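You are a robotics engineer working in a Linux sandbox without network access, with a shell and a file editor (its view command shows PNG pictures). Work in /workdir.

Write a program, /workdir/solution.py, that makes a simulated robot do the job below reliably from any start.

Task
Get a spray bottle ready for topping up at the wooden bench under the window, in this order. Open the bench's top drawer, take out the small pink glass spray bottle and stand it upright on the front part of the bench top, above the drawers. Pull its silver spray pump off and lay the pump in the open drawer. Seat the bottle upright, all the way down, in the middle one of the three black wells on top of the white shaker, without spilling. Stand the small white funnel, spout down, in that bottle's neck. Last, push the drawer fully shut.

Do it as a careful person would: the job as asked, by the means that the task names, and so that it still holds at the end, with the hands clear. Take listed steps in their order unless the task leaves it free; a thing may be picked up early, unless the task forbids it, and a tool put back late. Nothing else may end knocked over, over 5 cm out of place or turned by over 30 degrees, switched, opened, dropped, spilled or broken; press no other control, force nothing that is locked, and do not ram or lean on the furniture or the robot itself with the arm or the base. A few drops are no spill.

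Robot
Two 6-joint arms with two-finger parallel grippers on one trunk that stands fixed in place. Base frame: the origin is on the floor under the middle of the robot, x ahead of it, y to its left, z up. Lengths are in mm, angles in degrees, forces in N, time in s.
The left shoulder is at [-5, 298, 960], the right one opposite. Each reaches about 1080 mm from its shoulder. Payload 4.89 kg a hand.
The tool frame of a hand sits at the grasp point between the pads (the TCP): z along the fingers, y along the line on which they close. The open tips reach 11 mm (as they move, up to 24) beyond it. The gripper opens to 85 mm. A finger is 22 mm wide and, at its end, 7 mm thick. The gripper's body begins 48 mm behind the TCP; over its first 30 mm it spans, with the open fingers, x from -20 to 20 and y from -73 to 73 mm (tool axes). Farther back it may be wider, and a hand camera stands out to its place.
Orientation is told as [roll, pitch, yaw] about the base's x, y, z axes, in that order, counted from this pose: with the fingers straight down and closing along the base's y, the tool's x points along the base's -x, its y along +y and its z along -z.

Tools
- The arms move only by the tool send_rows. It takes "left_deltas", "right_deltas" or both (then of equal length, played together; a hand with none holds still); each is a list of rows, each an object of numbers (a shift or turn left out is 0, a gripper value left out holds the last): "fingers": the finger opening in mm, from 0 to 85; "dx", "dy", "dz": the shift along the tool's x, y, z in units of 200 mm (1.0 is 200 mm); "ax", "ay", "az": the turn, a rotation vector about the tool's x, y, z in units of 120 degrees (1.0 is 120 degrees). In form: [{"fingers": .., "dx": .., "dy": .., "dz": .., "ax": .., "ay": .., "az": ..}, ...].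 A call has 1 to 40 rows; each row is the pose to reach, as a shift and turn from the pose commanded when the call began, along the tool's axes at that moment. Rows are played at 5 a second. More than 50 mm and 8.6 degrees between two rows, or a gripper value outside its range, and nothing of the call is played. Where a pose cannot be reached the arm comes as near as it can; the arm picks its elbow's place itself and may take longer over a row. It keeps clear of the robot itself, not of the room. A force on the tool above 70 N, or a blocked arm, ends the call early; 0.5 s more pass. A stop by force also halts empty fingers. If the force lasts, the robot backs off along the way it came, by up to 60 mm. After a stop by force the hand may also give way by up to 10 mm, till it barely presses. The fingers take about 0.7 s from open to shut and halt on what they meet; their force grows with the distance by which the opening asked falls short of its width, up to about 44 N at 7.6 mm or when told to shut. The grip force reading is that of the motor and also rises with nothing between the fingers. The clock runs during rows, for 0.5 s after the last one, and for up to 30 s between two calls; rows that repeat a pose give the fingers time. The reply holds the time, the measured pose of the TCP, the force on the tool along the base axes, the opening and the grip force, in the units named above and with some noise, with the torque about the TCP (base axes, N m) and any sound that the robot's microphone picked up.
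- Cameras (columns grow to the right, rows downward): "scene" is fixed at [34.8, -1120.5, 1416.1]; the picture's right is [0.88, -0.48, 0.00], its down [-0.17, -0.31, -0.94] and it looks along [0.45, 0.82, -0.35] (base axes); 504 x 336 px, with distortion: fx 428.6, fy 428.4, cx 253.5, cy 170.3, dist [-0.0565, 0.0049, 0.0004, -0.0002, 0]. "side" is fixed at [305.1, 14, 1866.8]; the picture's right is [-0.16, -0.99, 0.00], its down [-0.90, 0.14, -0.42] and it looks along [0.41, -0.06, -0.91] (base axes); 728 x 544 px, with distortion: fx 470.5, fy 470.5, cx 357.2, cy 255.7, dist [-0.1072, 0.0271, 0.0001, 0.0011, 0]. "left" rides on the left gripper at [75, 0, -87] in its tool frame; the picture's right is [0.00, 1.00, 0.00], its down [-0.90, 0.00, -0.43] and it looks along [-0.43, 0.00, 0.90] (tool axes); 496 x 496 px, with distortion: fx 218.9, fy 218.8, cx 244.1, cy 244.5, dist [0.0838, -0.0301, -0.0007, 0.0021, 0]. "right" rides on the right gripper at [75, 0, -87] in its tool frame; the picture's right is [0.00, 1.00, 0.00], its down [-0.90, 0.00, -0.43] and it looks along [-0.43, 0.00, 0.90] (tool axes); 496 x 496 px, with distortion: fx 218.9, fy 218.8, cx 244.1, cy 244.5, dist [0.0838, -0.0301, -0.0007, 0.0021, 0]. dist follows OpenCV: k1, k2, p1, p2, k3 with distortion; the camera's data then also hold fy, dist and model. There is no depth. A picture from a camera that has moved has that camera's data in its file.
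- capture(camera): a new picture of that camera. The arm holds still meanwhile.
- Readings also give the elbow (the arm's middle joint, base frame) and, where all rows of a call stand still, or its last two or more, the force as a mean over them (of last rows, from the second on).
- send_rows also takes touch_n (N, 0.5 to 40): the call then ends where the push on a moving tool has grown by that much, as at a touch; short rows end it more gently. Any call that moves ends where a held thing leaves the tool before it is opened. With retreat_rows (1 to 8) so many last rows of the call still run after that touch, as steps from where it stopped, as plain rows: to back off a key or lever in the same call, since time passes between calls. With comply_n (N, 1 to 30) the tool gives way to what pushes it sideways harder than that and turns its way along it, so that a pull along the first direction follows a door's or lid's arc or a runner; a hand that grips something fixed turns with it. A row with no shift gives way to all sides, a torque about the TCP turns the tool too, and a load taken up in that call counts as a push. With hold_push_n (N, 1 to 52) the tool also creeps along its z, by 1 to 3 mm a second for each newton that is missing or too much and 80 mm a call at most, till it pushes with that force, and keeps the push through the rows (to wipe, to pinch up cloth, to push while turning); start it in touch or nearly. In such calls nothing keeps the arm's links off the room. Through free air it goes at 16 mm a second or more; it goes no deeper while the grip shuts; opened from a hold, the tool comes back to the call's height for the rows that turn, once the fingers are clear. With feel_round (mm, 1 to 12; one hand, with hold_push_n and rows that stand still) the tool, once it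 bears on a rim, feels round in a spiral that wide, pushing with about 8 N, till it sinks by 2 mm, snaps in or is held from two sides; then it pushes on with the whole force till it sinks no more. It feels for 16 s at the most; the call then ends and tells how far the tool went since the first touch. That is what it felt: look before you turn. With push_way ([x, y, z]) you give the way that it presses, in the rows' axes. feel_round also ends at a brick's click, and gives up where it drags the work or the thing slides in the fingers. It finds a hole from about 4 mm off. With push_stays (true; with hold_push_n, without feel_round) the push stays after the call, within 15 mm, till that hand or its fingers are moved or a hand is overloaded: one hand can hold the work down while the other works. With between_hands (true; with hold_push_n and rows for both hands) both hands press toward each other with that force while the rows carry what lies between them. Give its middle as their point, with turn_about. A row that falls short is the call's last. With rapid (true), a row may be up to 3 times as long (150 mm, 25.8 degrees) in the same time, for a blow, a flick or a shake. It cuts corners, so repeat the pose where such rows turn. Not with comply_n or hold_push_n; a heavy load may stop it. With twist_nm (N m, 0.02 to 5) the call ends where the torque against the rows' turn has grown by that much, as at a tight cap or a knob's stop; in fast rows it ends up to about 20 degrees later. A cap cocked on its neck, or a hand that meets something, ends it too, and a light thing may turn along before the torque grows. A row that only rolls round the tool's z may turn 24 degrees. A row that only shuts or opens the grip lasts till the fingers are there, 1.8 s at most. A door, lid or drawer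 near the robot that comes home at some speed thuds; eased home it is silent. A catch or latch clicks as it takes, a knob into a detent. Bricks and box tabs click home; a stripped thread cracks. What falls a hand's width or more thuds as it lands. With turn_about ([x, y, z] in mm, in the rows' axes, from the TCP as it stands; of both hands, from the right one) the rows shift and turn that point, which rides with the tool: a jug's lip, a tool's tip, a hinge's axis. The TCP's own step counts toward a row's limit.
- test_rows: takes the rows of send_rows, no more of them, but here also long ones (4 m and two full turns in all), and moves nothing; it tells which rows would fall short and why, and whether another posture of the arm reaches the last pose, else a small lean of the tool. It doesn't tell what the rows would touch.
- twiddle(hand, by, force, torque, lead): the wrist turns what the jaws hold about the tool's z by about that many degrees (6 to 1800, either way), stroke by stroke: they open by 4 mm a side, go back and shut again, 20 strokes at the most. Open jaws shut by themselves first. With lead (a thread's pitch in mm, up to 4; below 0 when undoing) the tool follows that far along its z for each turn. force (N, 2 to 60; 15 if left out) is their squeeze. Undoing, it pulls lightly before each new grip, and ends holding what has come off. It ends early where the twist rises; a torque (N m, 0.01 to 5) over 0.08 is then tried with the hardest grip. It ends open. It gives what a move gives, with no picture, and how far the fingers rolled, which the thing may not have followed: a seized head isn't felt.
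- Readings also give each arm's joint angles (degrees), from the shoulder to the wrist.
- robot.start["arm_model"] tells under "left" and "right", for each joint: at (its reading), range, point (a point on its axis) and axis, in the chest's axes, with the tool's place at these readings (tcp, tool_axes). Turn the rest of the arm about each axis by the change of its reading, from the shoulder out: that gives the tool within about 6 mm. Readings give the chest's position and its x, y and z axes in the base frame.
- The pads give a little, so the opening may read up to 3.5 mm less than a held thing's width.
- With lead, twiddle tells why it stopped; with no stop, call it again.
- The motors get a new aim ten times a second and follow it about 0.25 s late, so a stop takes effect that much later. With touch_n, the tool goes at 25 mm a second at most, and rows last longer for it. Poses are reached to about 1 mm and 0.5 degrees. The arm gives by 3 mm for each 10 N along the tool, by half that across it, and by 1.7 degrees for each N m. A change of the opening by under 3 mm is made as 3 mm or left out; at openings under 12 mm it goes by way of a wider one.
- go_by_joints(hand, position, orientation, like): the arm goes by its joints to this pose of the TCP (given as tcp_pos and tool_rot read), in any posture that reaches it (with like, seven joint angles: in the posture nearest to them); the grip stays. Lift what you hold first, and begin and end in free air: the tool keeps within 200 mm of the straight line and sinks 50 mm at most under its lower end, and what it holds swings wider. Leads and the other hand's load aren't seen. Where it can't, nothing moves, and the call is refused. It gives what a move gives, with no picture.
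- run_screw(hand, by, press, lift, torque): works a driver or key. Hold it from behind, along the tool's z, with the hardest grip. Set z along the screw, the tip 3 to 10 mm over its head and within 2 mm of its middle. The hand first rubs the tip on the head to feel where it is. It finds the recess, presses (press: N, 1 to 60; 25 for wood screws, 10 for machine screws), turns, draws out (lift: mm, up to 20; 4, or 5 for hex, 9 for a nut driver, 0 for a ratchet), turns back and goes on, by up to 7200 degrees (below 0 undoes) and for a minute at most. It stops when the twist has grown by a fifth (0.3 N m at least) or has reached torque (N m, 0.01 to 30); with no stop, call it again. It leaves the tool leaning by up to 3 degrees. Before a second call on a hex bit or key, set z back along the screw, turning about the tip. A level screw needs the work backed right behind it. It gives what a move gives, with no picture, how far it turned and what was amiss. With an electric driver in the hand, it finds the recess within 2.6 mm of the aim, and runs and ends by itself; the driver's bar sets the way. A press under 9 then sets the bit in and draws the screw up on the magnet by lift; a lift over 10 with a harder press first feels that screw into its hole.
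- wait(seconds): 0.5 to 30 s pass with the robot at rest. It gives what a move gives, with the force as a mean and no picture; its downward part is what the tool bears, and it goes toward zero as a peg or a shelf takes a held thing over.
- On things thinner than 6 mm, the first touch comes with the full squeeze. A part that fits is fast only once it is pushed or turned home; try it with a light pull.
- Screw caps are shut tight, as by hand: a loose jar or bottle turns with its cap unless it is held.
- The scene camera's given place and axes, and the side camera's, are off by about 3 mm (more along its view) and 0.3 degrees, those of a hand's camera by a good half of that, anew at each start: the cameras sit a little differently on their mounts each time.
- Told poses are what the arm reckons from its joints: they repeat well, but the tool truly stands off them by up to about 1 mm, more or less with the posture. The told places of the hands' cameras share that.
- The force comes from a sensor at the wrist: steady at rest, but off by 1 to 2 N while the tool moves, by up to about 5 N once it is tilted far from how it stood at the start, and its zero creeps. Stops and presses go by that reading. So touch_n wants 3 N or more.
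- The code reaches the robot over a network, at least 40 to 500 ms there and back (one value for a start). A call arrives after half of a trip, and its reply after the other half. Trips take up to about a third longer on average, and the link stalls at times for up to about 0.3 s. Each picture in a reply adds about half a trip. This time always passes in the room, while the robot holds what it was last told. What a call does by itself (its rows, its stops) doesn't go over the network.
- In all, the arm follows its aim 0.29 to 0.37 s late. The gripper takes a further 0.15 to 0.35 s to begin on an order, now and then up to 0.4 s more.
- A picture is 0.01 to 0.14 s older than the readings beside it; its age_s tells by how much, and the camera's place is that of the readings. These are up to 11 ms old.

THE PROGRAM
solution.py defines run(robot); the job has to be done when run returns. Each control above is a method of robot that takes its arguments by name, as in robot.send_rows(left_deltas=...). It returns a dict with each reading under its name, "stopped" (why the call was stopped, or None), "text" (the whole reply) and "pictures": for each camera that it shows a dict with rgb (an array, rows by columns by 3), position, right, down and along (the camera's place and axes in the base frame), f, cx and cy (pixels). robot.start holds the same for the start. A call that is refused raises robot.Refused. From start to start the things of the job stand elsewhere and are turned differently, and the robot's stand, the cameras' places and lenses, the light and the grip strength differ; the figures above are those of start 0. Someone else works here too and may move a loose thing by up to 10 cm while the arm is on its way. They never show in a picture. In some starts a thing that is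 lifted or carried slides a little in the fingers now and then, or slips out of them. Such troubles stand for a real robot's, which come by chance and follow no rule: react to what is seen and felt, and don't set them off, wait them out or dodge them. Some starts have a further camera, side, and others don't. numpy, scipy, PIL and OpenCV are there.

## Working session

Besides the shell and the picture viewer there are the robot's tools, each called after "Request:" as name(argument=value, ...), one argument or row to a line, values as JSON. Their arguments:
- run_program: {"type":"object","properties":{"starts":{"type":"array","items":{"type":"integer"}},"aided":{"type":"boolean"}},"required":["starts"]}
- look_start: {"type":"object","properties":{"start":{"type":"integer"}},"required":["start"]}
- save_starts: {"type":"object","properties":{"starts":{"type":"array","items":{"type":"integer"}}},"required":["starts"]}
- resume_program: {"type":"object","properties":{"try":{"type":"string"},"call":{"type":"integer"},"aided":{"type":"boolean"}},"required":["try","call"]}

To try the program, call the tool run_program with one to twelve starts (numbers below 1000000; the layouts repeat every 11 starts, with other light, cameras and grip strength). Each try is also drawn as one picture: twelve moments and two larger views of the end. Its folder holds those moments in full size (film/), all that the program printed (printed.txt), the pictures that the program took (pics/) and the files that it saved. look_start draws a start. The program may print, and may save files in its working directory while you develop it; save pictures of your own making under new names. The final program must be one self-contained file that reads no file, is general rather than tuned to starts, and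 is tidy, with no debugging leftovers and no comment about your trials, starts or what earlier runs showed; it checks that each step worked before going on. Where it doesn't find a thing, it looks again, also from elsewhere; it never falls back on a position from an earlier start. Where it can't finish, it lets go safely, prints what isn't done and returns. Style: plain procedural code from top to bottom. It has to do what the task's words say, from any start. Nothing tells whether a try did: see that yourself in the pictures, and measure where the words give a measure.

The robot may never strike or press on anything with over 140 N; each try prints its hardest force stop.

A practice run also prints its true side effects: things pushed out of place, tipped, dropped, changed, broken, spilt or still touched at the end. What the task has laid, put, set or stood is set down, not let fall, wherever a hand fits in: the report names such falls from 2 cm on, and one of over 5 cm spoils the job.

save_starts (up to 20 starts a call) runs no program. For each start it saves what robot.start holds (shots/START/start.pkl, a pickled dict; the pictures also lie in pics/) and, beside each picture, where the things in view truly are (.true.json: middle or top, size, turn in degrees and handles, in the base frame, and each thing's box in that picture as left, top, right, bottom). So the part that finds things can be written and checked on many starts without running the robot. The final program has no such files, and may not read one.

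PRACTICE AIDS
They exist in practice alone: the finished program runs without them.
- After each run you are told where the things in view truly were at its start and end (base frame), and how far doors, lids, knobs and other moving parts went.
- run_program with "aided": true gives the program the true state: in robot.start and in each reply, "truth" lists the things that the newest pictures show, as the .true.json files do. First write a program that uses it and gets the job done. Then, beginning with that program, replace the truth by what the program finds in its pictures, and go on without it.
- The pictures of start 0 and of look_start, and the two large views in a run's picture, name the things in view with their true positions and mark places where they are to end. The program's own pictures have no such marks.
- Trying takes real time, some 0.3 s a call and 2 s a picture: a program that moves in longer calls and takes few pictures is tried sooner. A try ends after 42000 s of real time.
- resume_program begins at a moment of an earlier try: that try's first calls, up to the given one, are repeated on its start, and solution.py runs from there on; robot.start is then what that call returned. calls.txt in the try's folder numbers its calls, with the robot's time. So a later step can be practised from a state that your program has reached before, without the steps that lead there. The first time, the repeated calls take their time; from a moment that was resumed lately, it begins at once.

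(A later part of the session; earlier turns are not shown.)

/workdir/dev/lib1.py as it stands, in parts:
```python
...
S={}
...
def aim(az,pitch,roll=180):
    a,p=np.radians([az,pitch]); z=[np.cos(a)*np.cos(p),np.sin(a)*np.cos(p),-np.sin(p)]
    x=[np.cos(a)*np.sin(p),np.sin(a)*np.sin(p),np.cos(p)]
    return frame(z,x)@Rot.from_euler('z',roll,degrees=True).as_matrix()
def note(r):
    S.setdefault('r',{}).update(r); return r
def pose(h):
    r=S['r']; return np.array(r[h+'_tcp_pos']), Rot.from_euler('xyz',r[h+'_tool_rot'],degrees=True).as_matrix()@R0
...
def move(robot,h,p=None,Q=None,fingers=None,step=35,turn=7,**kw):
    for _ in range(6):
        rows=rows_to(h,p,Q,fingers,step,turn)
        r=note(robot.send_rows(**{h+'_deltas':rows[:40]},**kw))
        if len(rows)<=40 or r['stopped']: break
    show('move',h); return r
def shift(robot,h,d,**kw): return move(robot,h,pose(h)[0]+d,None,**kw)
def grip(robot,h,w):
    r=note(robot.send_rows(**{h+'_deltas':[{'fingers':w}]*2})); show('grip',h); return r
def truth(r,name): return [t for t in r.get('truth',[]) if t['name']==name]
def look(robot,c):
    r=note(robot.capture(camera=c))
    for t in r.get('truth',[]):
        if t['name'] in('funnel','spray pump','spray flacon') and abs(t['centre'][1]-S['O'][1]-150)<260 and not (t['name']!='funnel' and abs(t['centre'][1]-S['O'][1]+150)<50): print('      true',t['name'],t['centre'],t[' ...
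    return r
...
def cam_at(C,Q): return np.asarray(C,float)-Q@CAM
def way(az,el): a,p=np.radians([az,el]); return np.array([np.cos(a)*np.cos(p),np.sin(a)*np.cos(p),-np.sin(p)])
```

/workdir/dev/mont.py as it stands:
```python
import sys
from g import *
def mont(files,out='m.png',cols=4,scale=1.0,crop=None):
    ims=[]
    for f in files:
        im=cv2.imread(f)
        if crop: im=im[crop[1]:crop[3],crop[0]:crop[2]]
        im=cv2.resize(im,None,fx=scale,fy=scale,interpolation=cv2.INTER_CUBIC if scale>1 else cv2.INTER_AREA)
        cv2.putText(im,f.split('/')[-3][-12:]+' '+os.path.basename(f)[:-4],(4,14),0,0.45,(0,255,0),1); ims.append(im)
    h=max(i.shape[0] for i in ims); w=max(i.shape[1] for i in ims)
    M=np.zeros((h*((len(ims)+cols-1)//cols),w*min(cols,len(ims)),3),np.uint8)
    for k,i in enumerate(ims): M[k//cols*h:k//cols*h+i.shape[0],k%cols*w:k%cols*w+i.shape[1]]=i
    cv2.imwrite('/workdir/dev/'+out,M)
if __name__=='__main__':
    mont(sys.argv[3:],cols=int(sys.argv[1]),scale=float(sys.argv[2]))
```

Request:
resume_program(
  try="runs/007_start0",
  call=109,
  aided=true,
)

```text
start 0: the program ran to its end; ended at 236 s after 33 calls; force stops 0; side effects: small funnel is still touched; picture: runs/008_start0/film.png
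truly, at the start (base frame, mm): top closure drawer middle [843.0, -200.0, 756.0], slid to 0.0 (shut 0.0, open 354.0); bottling bench front top [710.0, -70.0, 900.0], turned -90.0 degrees; shaker middle well top [920.0, -110.0, 984.0], turned -90.0 degrees; funnel middle [723.0, 230.0, 926.0], turned -170.0 degrees; spray flacon middle [690.0, -320.0, 937.0], turned 180.0 degrees; spray pump middle [759.0, -373.0, 919.0], turned -90.0 degrees
truly, at the end (base frame, mm): top closure drawer middle [526.0, -200.0, 756.0], slid to 316.8 (shut 0.0, open 354.0); spray flacon middle [921.0, -109.0, 1021.0], turned 179.0 degrees; bottling bench front top [710.0, -70.0, 900.0], turned -90.0 degrees; top closure drawer inside top [510.0, -200.0, 717.0], turned -90.0 degrees; shaker middle well top [920.0, -109.0, 984.0], turned -90.0 degrees; funnel middle [710.0, -15.0, 988.0], turned -86.0 degrees; shaker speed dial middle [800.0, -185.0, 938.0], turned to 0.0 degrees (shut 0.0, open 180.0); shaker tray middle [920.0, -109.0, 997.0], slid to -0.9 (shut 0.0, open 12.0); shaker middle [920.0, -110.0, 935.0], turned -90.0 degrees; piston filler dose dial middle [900.0, 175.0, 985.0], turned to 90.0 degrees (shut 0.0, open 180.0); piston filler middle [880.0, 220.0, 1060.0], turned -90.0 degrees; spray flacon middle [690.0, -320.0, 937.0], turned 180.0 degrees; spare cap middle [567.0, -21.0, 731.0], turned 180.0 degrees; spare cap middle [565.0, -80.0, 731.0], turned 180.0 degrees; spare cap middle [566.0, -139.0, 731.0], turned 180.0 degrees; spare cap middle [567.0, -199.0, 731.0], turned 180.0 degrees
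truly, parts that move: top closure drawer slides from 0 (shut) to 354 (open) mm: 0 at the start, 0 to 316.8 on the way, 316.8 at the end; shaker speed dial turns from 0 (shut) to 180 (open) degrees: 0 at the start, 0 to 0 on the way, 0 at the end; shaker tray slides from 0 (shut) to 12 (open) mm: 0 at the start, -0.9 to 0 on the way, -0.9 at the end; piston filler dose dial turns from 0 (shut) to 180 (open) degrees: 90 at the start, 90 to 90 on the way, 90 at the end; piston filler lever turns from 0 (shut) to 65 (open) degrees: -0 at the start, -0 to -0 on the way, -0 at the end; laser engraver door turns from 0 (shut) to 110 (open) degrees: 0 at the start, 0 to 0 on the way, 0 at the end; middle closure drawer slides from 0 (shut) to 354 (open) mm: 0 at the start, 0 to 0 on the way, 0 at the end; air rinser valve plate slides from 0 (shut) to 5 (open) mm: -0 at the start, -0 to -0 on the way, -0 at the end
.2] F [-1.1, -3.1, 0.8] w 48.0 1.7 q [5, 31, 0, 88, 125, 40, 98]
    left F [0.4, 0.4, -0.6]
grip r t 208.0 [709.7, -42.8, 988.2] F [-2.0, -3.4, 0.7] w 54.0 0.1 q [5, 31, 0, 88, 125, 40, 98]
grip r t 209.7 [709.7, -42.8, 988.2] F [-1.7, -3.3, 0.5] w 48.0 3.6 q [5, 31, 0, 88, 125, 40, 98]
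  asked 47 r t 210.8 [709.7, -42.8, 988.2] F [-1.6, -3.4, 0.8] w 48.0 3.6 q [5, 31, 0, 88, 125, 40, 98]
    left F [0.2, 0.3, -1.0]
grip r t 212.2 [709.7, -42.8, 988.2] F [-1.9, -3.2, 0.6] w 53.5 0.1 q [5, 31, 0, 88, 125, 40, 98]
grip r t 213.7 [709.8, -42.8, 988.2] F [-1.7, -3.2, 1.1] w 48.0 4.2 q [5, 31, 0, 88, 125, 40, 98]
  asked 46.5 r t 214.8 [709.8, -42.8, 988.2] F [-1.1, -3.5, 0.7] w 48.0 4.4 q [5, 31, 0, 88, 125, 40, 98]
    left F [-0.1, 0.4, -0.9]
grip r t 216.3 [709.7, -42.8, 988.2] F [-1.9, -3.2, 0.7] w 53.5 0.0 q [5, 31, 0, 88, 125, 40, 98]
grip r t 217.8 [709.8, -42.8, 988.2] F [-1.1, -3.2, 0.3] w 48.0 8.5 q [5, 31, 0, 88, 125, 40, 98]
  asked 46 r t 218.9 [709.8, -42.8, 988.2] F [-1.6, -3.7, 0.8] w 48.0 8.0 q [5, 31, 0, 88, 125, 40, 98]
    left F [0.0, 0.3, -0.8]
grip r t 220.4 [709.8, -42.8, 988.2] F [-1.8, -3.3, 0.3] w 54.4 0.0 q [5, 31, 0, 88, 125, 40, 98]
grip r t 221.9 [709.8, -42.9, 988.3] F [-2.1, -3.6, 1.1] w 48.0 8.9 q [5, 31, 0, 88, 125, 40, 98]
  asked 45.5 r t 223.0 [709.8, -42.9, 988.2] F [-2.0, -3.6, 0.7] w 48.0 7.9 q [5, 31, 0, 88, 125, 40, 98]
    left F [1.0, 0.3, -0.8]
grip r t 224.5 [709.8, -42.9, 988.2] F [-1.7, -3.2, 0.7] w 54.4 0.1 q [5, 31, 0, 88, 125, 40, 98]
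grip r t 226.0 [709.8, -42.9, 988.3] F [-1.8, -3.3, 0.6] w 47.2 9.8 q [5, 31, 0, 88, 125, 40, 98]
  asked 45 r t 227.1 [709.8, -42.9, 988.3] F [-2.6, -2.9, 0.6] w 47.2 10.0 q [5, 31, 0, 88, 125, 40, 98]
    left F [0.9, 0.1, -0.4]
grip r t 228.6 [709.8, -42.9, 988.3] F [-2.1, -3.2, 0.7] w 54.0 0.0 q [5, 31, 0, 88, 125, 40, 98]
grip r t 230.1 [709.8, -42.9, 988.3] F [-1.9, -3.0, 0.6] w 47.2 10.5 q [5, 31, 0, 88, 125, 40, 98]
  asked 44.5 r t 231.2 [709.8, -42.9, 988.3] F [-1.8, -3.0, 0.8] w 47.2 10.6 q [5, 31, 0, 88, 125, 40, 98]
    left F [0.2, 0.3, -1.3]
grip r t 232.7 [709.8, -43.0, 988.3] F [-1.9, -3.1, 1.0] w 54.4 0.0 q [5, 31, 0, 88, 125, 40, 98]
grip r t 234.0 [709.8, -43.0, 988.3] F [-1.8, -3.3, 0.6] w 46.8 10.4 q [5, 31, 0, 88, 125, 40, 98]
  asked 44 r t 235.1 [709.8, -43.0, 988.3] F [-1.9, -3.0, 0.6] w 46.8 10.6 q [5, 31, 0, 88, 125, 40, 98]
    left F [0.4, -0.3, -1.1]
grip r t 236.4 [709.8, -43.0, 988.3] F [-2.0, -3.2, 0.6] w 54.4 0.1 q [5, 31, 0, 88, 125, 40, 98]
```

```bash
cd /workdir; cat dev/lib1.py > solution.py; cat >> solution.py <<'E'
def run(robot):
    note(robot.start); S['O']=np.array([630,-200,0])
    def g(w):
        r=note(robot.send_rows(right_deltas=[{'fingers':w}]*3)); return r
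    for a,w in ((54,46),(75,46),(54,43),(54,42),(54,41),(54,40),(54,38),(54,35)):
        g(a); r=g(w); print(a,w,r['right_gripper_width'],r['right_gripper_force'],[l[:60] for l in r['text'].split('\n') if 'heard' in l or 'stopped' in l])
E
```

```text
(no output)
```

Request:
resume_program(
  try="runs/007_start0",
  call=109,
)

```text
start 0: the program ran to its end; ended at 222 s after 16 calls; force stops 0; side effects: small funnel broken; small funnel is still touched; picture: runs/009_start0/film.png
truly, at the start (base frame, mm): top closure drawer middle [843.0, -200.0, 756.0], slid to 0.0 (shut 0.0, open 354.0); bottling bench front top [710.0, -70.0, 900.0], turned -90.0 degrees; shaker middle well top [920.0, -110.0, 984.0], turned -90.0 degrees; funnel middle [723.0, 230.0, 926.0], turned -170.0 degrees; spray flacon middle [690.0, -320.0, 937.0], turned 180.0 degrees; spray pump middle [759.0, -373.0, 919.0], turned -90.0 degrees
truly, at the end (base frame, mm): top closure drawer middle [526.0, -200.0, 756.0], slid to 316.8 (shut 0.0, open 354.0); spray flacon middle [921.0, -109.0, 1021.0], turned 179.0 degrees; bottling bench front top [710.0, -70.0, 900.0], turned -90.0 degrees; top closure drawer inside top [510.0, -200.0, 717.0], turned -90.0 degrees; shaker middle well top [920.0, -109.0, 984.0], turned -90.0 degrees; funnel middle [710.0, -15.0, 988.0], turned -86.0 degrees; shaker speed dial middle [800.0, -185.0, 938.0], turned to 0.0 degrees (shut 0.0, open 180.0); shaker tray middle [920.0, -109.0, 997.0], slid to -0.9 (shut 0.0, open 12.0); shaker middle [920.0, -110.0, 935.0], turned -90.0 degrees; piston filler dose dial middle [900.0, 175.0, 985.0], turned to 90.0 degrees (shut 0.0, open 180.0); piston filler middle [880.0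, 220.0, 1060.0], turned -90.0 degrees; spray flacon middle [690.0, -320.0, 937.0], turned 180.0 degrees; spare cap middle [567.0, -21.0, 731.0], turned 180.0 degrees; spare cap middle [565.0, -80.0, 731.0], turned 180.0 degrees; spare cap middle [566.0, -139.0, 731.0], turned 180.0 degrees; spare cap middle [567.0, -199.0, 731.0], turned 180.0 degrees
truly, parts that move: top closure drawer slides from 0 (shut) to 354 (open) mm: 0 at the start, 0 to 316.8 on the way, 316.8 at the end; shaker speed dial turns from 0 (shut) to 180 (open) degrees: 0 at the start, 0 to 0 on the way, 0 at the end; shaker tray slides from 0 (shut) to 12 (open) mm: -0.9 at the start, -0.9 to -0.9 on the way, -0.9 at the end; piston filler dose dial turns from 0 (shut) to 180 (open) degrees: 90 at the start, 90 to 90 on the way, 90 at the end
54 46 48.0 5.8 []
75 46 48.0 8.0 []
54 43 45.1 10.3 []
54 42 45.1 11.4 []
54 41 44.4 12.3 []
54 40 42.8 13.0 ['heard: crack']
54 38 40.8 14.2 []
54 35 38.9 16.3 []
```

```bash
cd /workdir; cat dev/lib1.py > solution.py; cat >> solution.py <<'E'
def run(robot):
    note(robot.start); O=S['O']=np.array([630,-200,0]); W=O+[290.5,91,984]; D=aim(0,90)
    Q=pose('left')[1]
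    grip(robot,'right',54); grip(robot,'right',46); look(robot,'right')
    grip(robot,'left',30); shift(robot,'left',-Q[:,2]*60); look(robot,'left'); look(robot,'right')
    move(robot,'left',O+[30,370,1150],aim(-20,80),fingers=20)
    Q=aim(20,45); N=W+[0,0,74]
    shift(robot,'right',[0,0,80]); move(robot,'right',O+[130,90,1130],Q)
    move(robot,'right',N+[0,0,52+14]-Q[:,2]*4,Q,step=20); look(robot,'right')
    Qo=aim(-38,25); obs=cam_at(N-way(-55,18)*225,Qo)
    move(robot,'left',obs+[-60,40,30],Qo); move(robot,'left',obs,Qo); look(robot,'left')
    shift(robot,'right',[0,0,-10],step=3); look(robot,'right'); look(robot,'left')
    shift(robot,'right',[0,0,-36],step=2,touch_n=3); look(robot,'right'); look(robot,'left')
    grip(robot,'right',54); grip(robot,'right',75); shift(robot,'right',-Q[:,2]*60+[0,0,10]); look(robot,'right'); r=look(robot,'left')
    print(truth(r,'funnel'))
E
```

```text
(no output)
```

Request:
resume_program(
  try="runs/007_start0",
  call=109,
  aided=true,
)

```text
start 0: the program ran to its end; ended at 231 s after 26 calls; force stops 0; side effects: none; picture: runs/010_start0/film.png
truly, at the start (base frame, mm): top closure drawer middle [843.0, -200.0, 756.0], slid to 0.0 (shut 0.0, open 354.0); bottling bench front top [710.0, -70.0, 900.0], turned -90.0 degrees; shaker middle well top [920.0, -110.0, 984.0], turned -90.0 degrees; funnel middle [723.0, 230.0, 926.0], turned -170.0 degrees; spray flacon middle [690.0, -320.0, 937.0], turned 180.0 degrees; spray pump middle [759.0, -373.0, 919.0], turned -90.0 degrees
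truly, at the end (base frame, mm): top closure drawer middle [526.0, -200.0, 756.0], slid to 316.8 (shut 0.0, open 354.0); spray flacon middle [921.0, -109.0, 1021.0], turned 179.0 degrees; bottling bench front top [710.0, -70.0, 900.0], turned -90.0 degrees; top closure drawer inside top [510.0, -200.0, 717.0], turned -90.0 degrees; shaker middle well top [920.0, -109.0, 984.0], turned -90.0 degrees; funnel middle [941.0, -90.0, 1030.0], turned -163.0 degrees; shaker tray middle [920.0, -109.0, 997.0], slid to -0.9 (shut 0.0, open 12.0); shaker middle [920.0, -110.0, 935.0], turned -90.0 degrees; shaker speed dial middle [800.0, -185.0, 938.0], turned to 0.0 degrees (shut 0.0, open 180.0); piston filler dose dial middle [900.0, 175.0, 985.0], turned to 90.0 degrees (shut 0.0, open 180.0); piston filler middle [880.0, 220.0, 1060.0], turned -90.0 degrees; shaker plug middle [1128.0, -150.0, 995.0], turned -90.0 degrees; piston filler lever middle [894.0, 286.0, 1209.0], turned to -0.0 degrees (shut 0.0, open 65.0); shaker cord middle [1086.0, -133.0, 919.0]; batch beaker middle [980.0, -330.0, 948.0], turned -90.0 degrees; spray flacon middle [690.0, -320.0, 937.0], turned 180.0 degrees
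truly, parts that move: top closure drawer slides from 0 (shut) to 354 (open) mm: 0 at the start, 0 to 316.8 on the way, 316.8 at the end; shaker speed dial turns from 0 (shut) to 180 (open) degrees: 0 at the start, 0 to 0 on the way, 0 at the end; shaker tray slides from 0 (shut) to 12 (open) mm: -0.9 at the start, -0.9 to -0.9 on the way, -0.9 at the end; piston filler dose dial turns from 0 (shut) to 180 (open) degrees: 90 at the start, 90 to 90 on the way, 90 at the end; piston filler lever turns from 0 (shut) to 65 (open) degrees: -0 at the start, -0 to -0 on the way, -0 at the end
0, -0.3, -1.7] w 30.4 0.2 q [0, 30, 0, 91, 121, 25, 90]
      true spray flacon [921.0, -109.0, 1021.0] 179.0 0
      true funnel [710.0, -14.0, 972.0] 86.0 98
      true spray flacon [921.0, -109.0, 1021.0] 179.0 0
      true funnel [710.0, -14.0, 972.0] 86.0 98
move l t 203.5 [660.8, 169.6, 1149.9] F [-0.3, -0.5, -0.3] w 20.4 0.1 q [10, 14, 0, 76, 100, 88, -10]
move r t 205.4 [709.2, -43.1, 1067.7] F [-1.8, -2.7, 0.3] w 46.8 2.8 q [5, 27, 0, 82, 115, 40, 98]
move r t 210.7 [760.4, -110.2, 1130.5] F [-0.6, -1.3, -1.0] w 46.8 3.3 q [12, 19, 0, 90, 154, 84, -6]
move r t 213.6 [918.1, -109.0, 1126.5] F [-0.8, -1.5, -1.3] w 46.8 3.2 q [9, 40, 0, 59, 143, 82, -8]
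      true spray flacon [921.0, -109.0, 1021.0] 179.0 0
      true funnel [935.0, -102.0, 1098.0] -160.0 167
move l t 216.9 [823.6, 37.4, 1189.6] F [-1.1, 0.5, -0.2] w 20.4 0.1 q [11, 30, 0, 79, 171, 65, -12]
move l t 218.8 [884.9, -1.3, 1158.3] F [-1.0, 0.6, -0.2] w 20.4 0.1 q [13, 41, 0, 66, 169, 68, -11]
      true spray flacon [921.0, -109.0, 1021.0] 179.0 0
      true funnel [935.0, -102.0, 1098.0] -160.0 167
move r t 221.1 [917.9, -109.0, 1117.1] F [-0.3, -1.6, -1.0] w 46.8 2.9 q [9, 40, 0, 60, 145, 82, -8]
      true spray flacon [921.0, -109.0, 1021.0] 179.0 0
      true funnel [935.0, -102.0, 1088.0] -160.0 167
      true spray flacon [921.0, -109.0, 1021.0] 179.0 0
      true funnel [935.0, -102.0, 1088.0] -160.0 167
move r t 226.1 [917.8, -108.7, 1080.6] F [-0.7, -1.8, -0.9] w 46.4 1.6 q [9, 41, 0, 64, 149, 82, -8]
   >> ['stopped in row 21 (right hand): the held thing left the tool; the commanded pose is now the measured one']
      true spray flacon [921.0, -109.0, 1021.0] 179.0 0
      true funnel [936.0, -101.0, 1054.0] -161.0 170
      true spray flacon [921.0, -109.0, 1021.0] 179.0 0
      true funnel [936.0, -101.0, 1054.0] -161.0 170
grip r t 227.9 [917.8, -108.7, 1080.7] F [-0.6, -1.8, -0.9] w 54.0 0.0 q [9, 41, 0, 64, 149, 82, -8]
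grip r t 229.6 [917.8, -108.7, 1080.7] F [-0.4, -1.7, -1.0] w 75.1 0.0 q [9, 41, 0, 64, 149, 82, -8]
move r t 230.9 [878.2, -123.6, 1133.6] F [-0.4, -1.9, -1.5] w 75.1 0.0 q [9, 33, 0, 69, 147, 82, -8]
      true spray flacon [921.0, -109.0, 1021.0] 179.0 0
      true funnel [941.0, -90.0, 1030.0] -163.0 137
      true spray flacon [921.0, -109.0, 1021.0] 179.0 0
      true funnel [941.0, -90.0, 1030.0] -163.0 137
[{'name': 'funnel', 'centre': [941.0, -90.0, 1030.0], 'size': [57.0, 48.0, 52.0], 'yaw': -163.0, 'tilt': 137, 'foot_top_z': [988.0, 1073.0]}]
```

```bash
cd /workdir/dev; head -9 ../runs/010_start0/printed.txt | cut -c1-140; ls ../runs/010_start0/pics/*.png | xargs -n1 basename | sed 's/.png//' | tr '\n' ' '; python3 mont.py 3 0.9 $(ls ../runs/010_start0/pics/*t.png | tail -11 | head -6)
```

```text
grip r t 192.9 [709.6, -42.8, 988.2] F [-1.9, -3.2, 0.8] w 54.4 0.0 q [5, 31, 0, 88, 125, 40, 98]
grip r t 194.4 [709.7, -42.9, 988.2] F [-1.4, -3.6, 0.9] w 48.0 5.8 q [5, 31, 0, 88, 125, 40, 98]
      true spray flacon [921.0, -109.0, 1021.0] 179.0 0
      true funnel [710.0, -15.0, 988.0] -87.0 85
grip l t 197.0 [709.8, 12.4, 994.3] F [0.6, -0.5, -0.6] w 30.4 0.1 q [5, 35, 0, 90, 134, 26, 100]
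move l t 198.3 [710.2, 67.3, 1019.9] F [1.0, -0.3, -1.7] w 30.4 0.2 q [0, 30, 0, 91, 121, 25, 90]
      true spray flacon [921.0, -109.0, 1021.0] 179.0 0
      true funnel [710.0, -14.0, 972.0] 86.0 98
      true spray flacon [921.0, -109.0, 1021.0] 179.0 0
136_right 139_right 142_left 143_right 149_right 153_left 155_right 156_left 158_right 159_left 164_right 165_left 
```

View /workdir/dev/m.png

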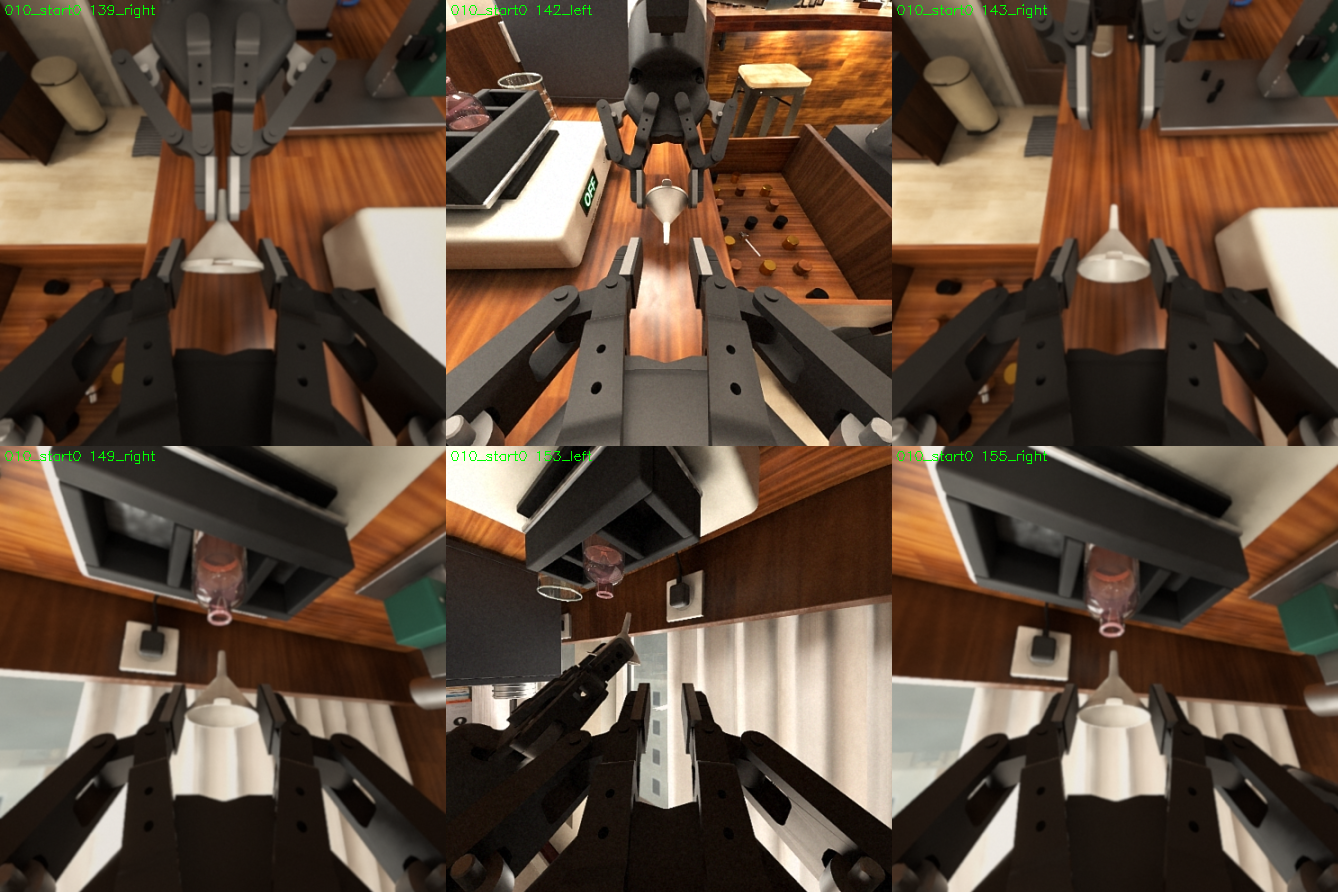

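```bash
cd /workdir; cat dev/lib1.py > solution.py; cat >> solution.py <<'E'
def run(robot):
    note(robot.start); O=S['O']=np.array([630,-200,0])
    def f(tag):
        r=note(robot.capture(camera='scene')); t=truth(r,'funnel'); print(tag,[(x['centre'],x['yaw'],x['tilt']) for x in t],S['r']['right_gripper_width'],S['r']['right_gripper_force'])
    for w in (44.5,45.5,46):
        note(robot.send_rows(right_deltas=[{'fingers':54}]*2)); note(robot.send_rows(right_deltas=[{'fingers':w}]*3)); f(f'closed {w}')
        note(robot.send_rows(left_deltas=[{'fingers':13}]*2)); f(' left 13')
        note(robot.wait(seconds=3)); f(' waited')
        note(robot.send_rows(left_deltas=[{'fingers':30}]*2)); f(' left 30')
        note(robot.send_rows(left_deltas=[{'fingers':13}]*2)); note(robot.send_rows(left_deltas=[{'fingers':4.5}]*3)); print(S['r']['left_gripper_width'],S['r']['left_gripper_force'])
E
```

```text
(no output)
```

Request:
resume_program(
  try="runs/007_start0",
  call=109,
  aided=true,
)

```text
start 0: the program ran to its end; ended at 234 s after 33 calls; force stops 0; side effects: small funnel is still touched; picture: runs/011_start0/film.png
truly, at the start (base frame, mm): top closure drawer middle [843.0, -200.0, 756.0], slid to 0.0 (shut 0.0, open 354.0); bottling bench front top [710.0, -70.0, 900.0], turned -90.0 degrees; shaker middle well top [920.0, -110.0, 984.0], turned -90.0 degrees; funnel middle [723.0, 230.0, 926.0], turned -170.0 degrees; spray flacon middle [690.0, -320.0, 937.0], turned 180.0 degrees; spray pump middle [759.0, -373.0, 919.0], turned -90.0 degrees
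truly, at the end (base frame, mm): top closure drawer middle [526.0, -200.0, 756.0], slid to 316.8 (shut 0.0, open 354.0); spray flacon middle [921.0, -109.0, 1021.0], turned 179.0 degrees; bottling bench front top [710.0, -70.0, 900.0], turned -90.0 degrees; top closure drawer inside top [510.0, -200.0, 717.0], turned -90.0 degrees; shaker middle well top [920.0, -109.0, 984.0], turned -90.0 degrees; funnel middle [710.0, -15.0, 988.0], turned -87.0 degrees; shaker speed dial middle [800.0, -185.0, 938.0], turned to 0.0 degrees (shut 0.0, open 180.0); shaker tray middle [920.0, -109.0, 997.0], slid to -0.9 (shut 0.0, open 12.0); shaker middle [920.0, -110.0, 935.0], turned -90.0 degrees; piston filler dose dial middle [900.0, 175.0, 985.0], turned to 90.0 degrees (shut 0.0, open 180.0); piston filler middle [880.0, 220.0, 1060.0], turned -90.0 degrees; spray flacon middle [690.0, -320.0, 937.0], turned 180.0 degrees; spare cap middle [567.0, -21.0, 731.0], turned 180.0 degrees; spare cap middle [565.0, -80.0, 731.0], turned 180.0 degrees; spare cap middle [566.0, -139.0, 731.0], turned 180.0 degrees; spare cap middle [567.0, -199.0, 731.0], turned 180.0 degrees
truly, parts that move: top closure drawer slides from 0 (shut) to 354 (open) mm: 0 at the start, 0 to 316.8 on the way, 316.8 at the end; shaker speed dial turns from 0 (shut) to 180 (open) degrees: 0 at the start, 0 to 0 on the way, 0 at the end; shaker tray slides from 0 (shut) to 12 (open) mm: -0.9 at the start, -0.9 to -0.9 on the way, -0.9 at the end; piston filler dose dial turns from 0 (shut) to 180 (open) degrees: 90 at the start, 90 to 90 on the way, 90 at the end
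closed 44.5 [([710.0, -15.0, 988.0], -87.0, 85)] 47.2 10.4
 left 13 [([710.0, -15.0, 988.0], -87.0, 85)] 46.0 5.4
 waited [([710.0, -15.0, 988.0], -87.0, 85)] 46.0 5.5
 left 30 [([710.0, -15.0, 988.0], -87.0, 85)] 46.0 5.9
7.2 8.1
closed 45.5 [([710.0, -15.0, 988.0], -87.0, 85)] 46.4 2.1
 left 13 [([710.0, -15.0, 988.0], -87.0, 85)] 46.0 1.9
 waited [([710.0, -15.0, 988.0], -87.0, 85)] 46.0 1.9
 left 30 [([710.0, -15.0, 988.0], -87.0, 85)] 46.0 2.5
7.6 14.3
closed 46 [([710.0, -15.0, 988.0], -87.0, 85)] 46.8 1.8
 left 13 [([710.0, -15.0, 988.0], -87.0, 85)] 46.8 1.9
 waited [([710.0, -15.0, 988.0], -87.0, 85)] 46.8 0.9
 left 30 [([710.0, -15.0, 988.0], -87.0, 85)] 46.8 1.1
7.6 14.6
```

```bash
cd /workdir; ls; ls dev runs shots; cat dev/g.py; cat dev/lib1.py
```

```text
dev
pics
runs
shots
solution.py
start0
dev:
aided1.py
g.py
kin.py
lib0.py
lib1.py
m.png
m2.png
mont.py
reach.py

runs:
002_start0
003_start1
003_start5
003_start7
004_start7
005_start7
006_start7
007_start0
008_start0
009_start0
010_start0
011_start0

shots:
0
1
10
11
12
13
14
15
16
17
18
19
2
3
4
5
6
7
8
9
import numpy as np, cv2, pickle, json, glob, os
def load_pic(path):
    j=json.load(open(path.replace('.png','.json')))
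    p={k:(np.array(v,float) if isinstance(v,list) else v) for k,v in j.items()}
    p['rgb']=cv2.imread(path)[:,:,::-1].copy()
    return p
def start(i): return pickle.load(open(f'/workdir/shots/{i}/start.pkl','rb'))
def K(p): return np.array([[p['f'],0,p['cx']],[0,p.get('fy',p['f']),p['cy']],[0,0,1.]])
def Rc(p): return np.array([p['right'],p['down'],p['along']],float)
def proj(p,P):
    P=np.asarray(P,float); q=(P.reshape(-1,3)-p['position'])@Rc(p).T
    x=q[:,0]/q[:,2]; y=q[:,1]/q[:,2]; k1,k2,p1,p2,k3=p.get('dist',np.zeros(5)); r2=x*x+y*y
    s=1+k1*r2+k2*r2*r2+k3*r2**3
    u=(x*s+2*p1*x*y+p2*(r2+2*x*x))*p['f']+p['cx']; v=(y*s+p1*(r2+2*y*y)+2*p2*x*y)*p.get('fy',p['f'])+p['cy']
    return np.stack([u,v],-1).reshape(P.shape[:-1]+(2,))
def ray(p,uv):
    uv=np.asarray(uv,float).reshape(-1,1,2)
    n=cv2.undistortPoints(uv,K(p),np.asarray(p.get('dist',np.zeros(5)),float)).reshape(-1,2)
    d=np.c_[n,np.ones(len(n))]@Rc(p); return d/np.linalg.norm(d,axis=1,keepdims=True)
def onplane(p,uv,val,ax=2):
    d=ray(p,uv); t=(val-p['position'][ax])/d[:,ax]; return p['position']+d*t[:,None]
def tri(obs):
    A=np.zeros((3,3));b=np.zeros(3)
    for p,uv in obs:
        d=ray(p,uv)[0];M=np.eye(3)-np.outer(d,d);A+=M;b+=M@p['position']
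    return np.linalg.solve(A,b)
def ortho(p,z,xr,yr,res=1.0):
    xs=np.arange(xr[1],xr[0],-res); ys=np.arange(yr[1],yr[0],-res)
    X,Y=np.meshgrid(xs,ys,indexing='ij'); uv=proj(p,np.dstack([X,Y,np.full_like(X,z)])).astype(np.float32)
    return cv2.remap(p['rgb'],uv[...,0],uv[...,1],cv2.INTER_CUBIC)
def save(path,rgb): cv2.imwrite(path,np.ascontiguousarray(rgb[:,:,::-1]))
def plane_img(p,O,U,V,ur,vr,res):
    us=np.arange(ur[0],ur[1],res); vs=np.arange(vr[1],vr[0],-res)
    A,B=np.meshgrid(us,vs); P=np.array(O,float)+A[...,None]*np.array(U,float)+B[...,None]*np.array(V,float)
    uv=proj(p,P).astype(np.float32); return cv2.remap(p['rgb'],uv[...,0],uv[...,1],cv2.INTER_CUBIC)
def grid(im,ur,vr,res,step=10):
    im=im.copy()
    for u in range(int(np.ceil(ur[0]/step))*step,int(ur[1]),step):
        x=int(round((u-ur[0])/res)); cv2.line(im,(x,0),(x,10),(0,255,0)); cv2.putText(im,str(u),(x-10,22),0,0.35,(0,255,0))
        for v in range(int(np.ceil(vr[0]/step))*step,int(vr[1]),step): cv2.circle(im,(x,int(round((vr[1]-v)/res))),1,(0,255,255),-1)
    for v in range(int(np.ceil(vr[0]/step))*step,int(vr[1]),step):
        y=int(round((vr[1]-v)/res)); cv2.line(im,(0,y),(10,y),(0,255,0)); cv2.putText(im,str(v),(12,y+4),0,0.35,(0,255,0))
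    return im
def elev(p,O,ur,vr,res):
    d=np.array(O,float)-p['position']; d[2]=0; d/=np.linalg.norm(d); U=np.cross(d,[0,0,1])
    return grid(plane_img(p,O,U,[0,0,1],ur,vr,res),ur,vr,res)
import numpy as np, cv2, json
from scipy.spatial.transform import Rotation as Rot
R0=np.diag([-1.,1,-1]); UP=np.array([0,0,1.])
S={}
def unit(v): v=np.asarray(v,float); return v/np.linalg.norm(v)
def frame(z,x):
    z=unit(z); x=np.asarray(x,float); x=unit(x-z*(x@z)); return np.column_stack([x,np.cross(z,x),z])
def aim(az,pitch,roll=180):
    a,p=np.radians([az,pitch]); z=[np.cos(a)*np.cos(p),np.sin(a)*np.cos(p),-np.sin(p)]
    x=[np.cos(a)*np.sin(p),np.sin(a)*np.sin(p),np.cos(p)]
    return frame(z,x)@Rot.from_euler('z',roll,degrees=True).as_matrix()
def note(r):
    S.setdefault('r',{}).update(r); return r
def pose(h):
    r=S['r']; return np.array(r[h+'_tcp_pos']), Rot.from_euler('xyz',r[h+'_tool_rot'],degrees=True).as_matrix()@R0
def show(tag,h):
    r=S['r']; print(tag,h[0],'t',r['t'],r[h+'_tcp_pos'],'F',r[h+'_wrist_force'],'w',r[h+'_gripper_width'],r[h+'_gripper_force'],'q',[round(q) for q in r[h+'_joint angles']])
    x=[l[:170] for l in r['text'].split('\n') if not l.startswith(('left_','right_','chest','t:')) and 'joints allow' not in l]
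    if x: print('   >>',x)
def rows_to(h,p1,Q1,fingers,step,turn,ease=True):
    p0,Q0=pose(h); p1=p0 if p1 is None else np.asarray(p1,float); Q1=Q0 if Q1 is None else Q1
    d=Q0.T@(p1-p0); w=Rot.from_matrix(Q0.T@Q1).as_rotvec(degrees=True)
    n=int(max(1,np.ceil(np.linalg.norm(d)/step),np.ceil(np.linalg.norm(w)/turn)))
    s=np.ones(n) if (n<3 or not ease) else np.r_[.4,np.ones(n-1),.5,.15]
    s=np.r_[np.cumsum(s)/s.sum(),1]; rows=[]
    for k in s:
        row=dict(zip(['dx','dy','dz','ax','ay','az'],np.r_[d*k/200,w*k/120].tolist()))
        if fingers is not None: row['fingers']=float(fingers)
        rows.append(row)
    return rows
def move(robot,h,p=None,Q=None,fingers=None,step=35,turn=7,**kw):
    for _ in range(6):
        rows=rows_to(h,p,Q,fingers,step,turn)
        r=note(robot.send_rows(**{h+'_deltas':rows[:40]},**kw))
        if len(rows)<=40 or r['stopped']: break
    show('move',h); return r
def shift(robot,h,d,**kw): return move(robot,h,pose(h)[0]+d,None,**kw)
def grip(robot,h,w):
    r=note(robot.send_rows(**{h+'_deltas':[{'fingers':w}]*2})); show('grip',h); return r
def truth(r,name): return [t for t in r.get('truth',[]) if t['name']==name]
def look(robot,c):
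    r=note(robot.capture(camera=c))
    for t in r.get('truth',[]):
        if t['name'] in('funnel','spray pump','spray flacon') and abs(t['centre'][1]-S['O'][1]-150)<260 and not (t['name']!='funnel' and abs(t['centre'][1]-S['O'][1]+150)<50): print('      true',t['name'],t['centre'],t['yaw'],t['tilt'])
    return r
CAM=np.array([75,0,-87.])
def cam_at(C,Q): return np.asarray(C,float)-Q@CAM
def way(az,el): a,p=np.radians([az,el]); return np.array([np.cos(a)*np.cos(p),np.sin(a)*np.cos(p),-np.sin(p)])
```

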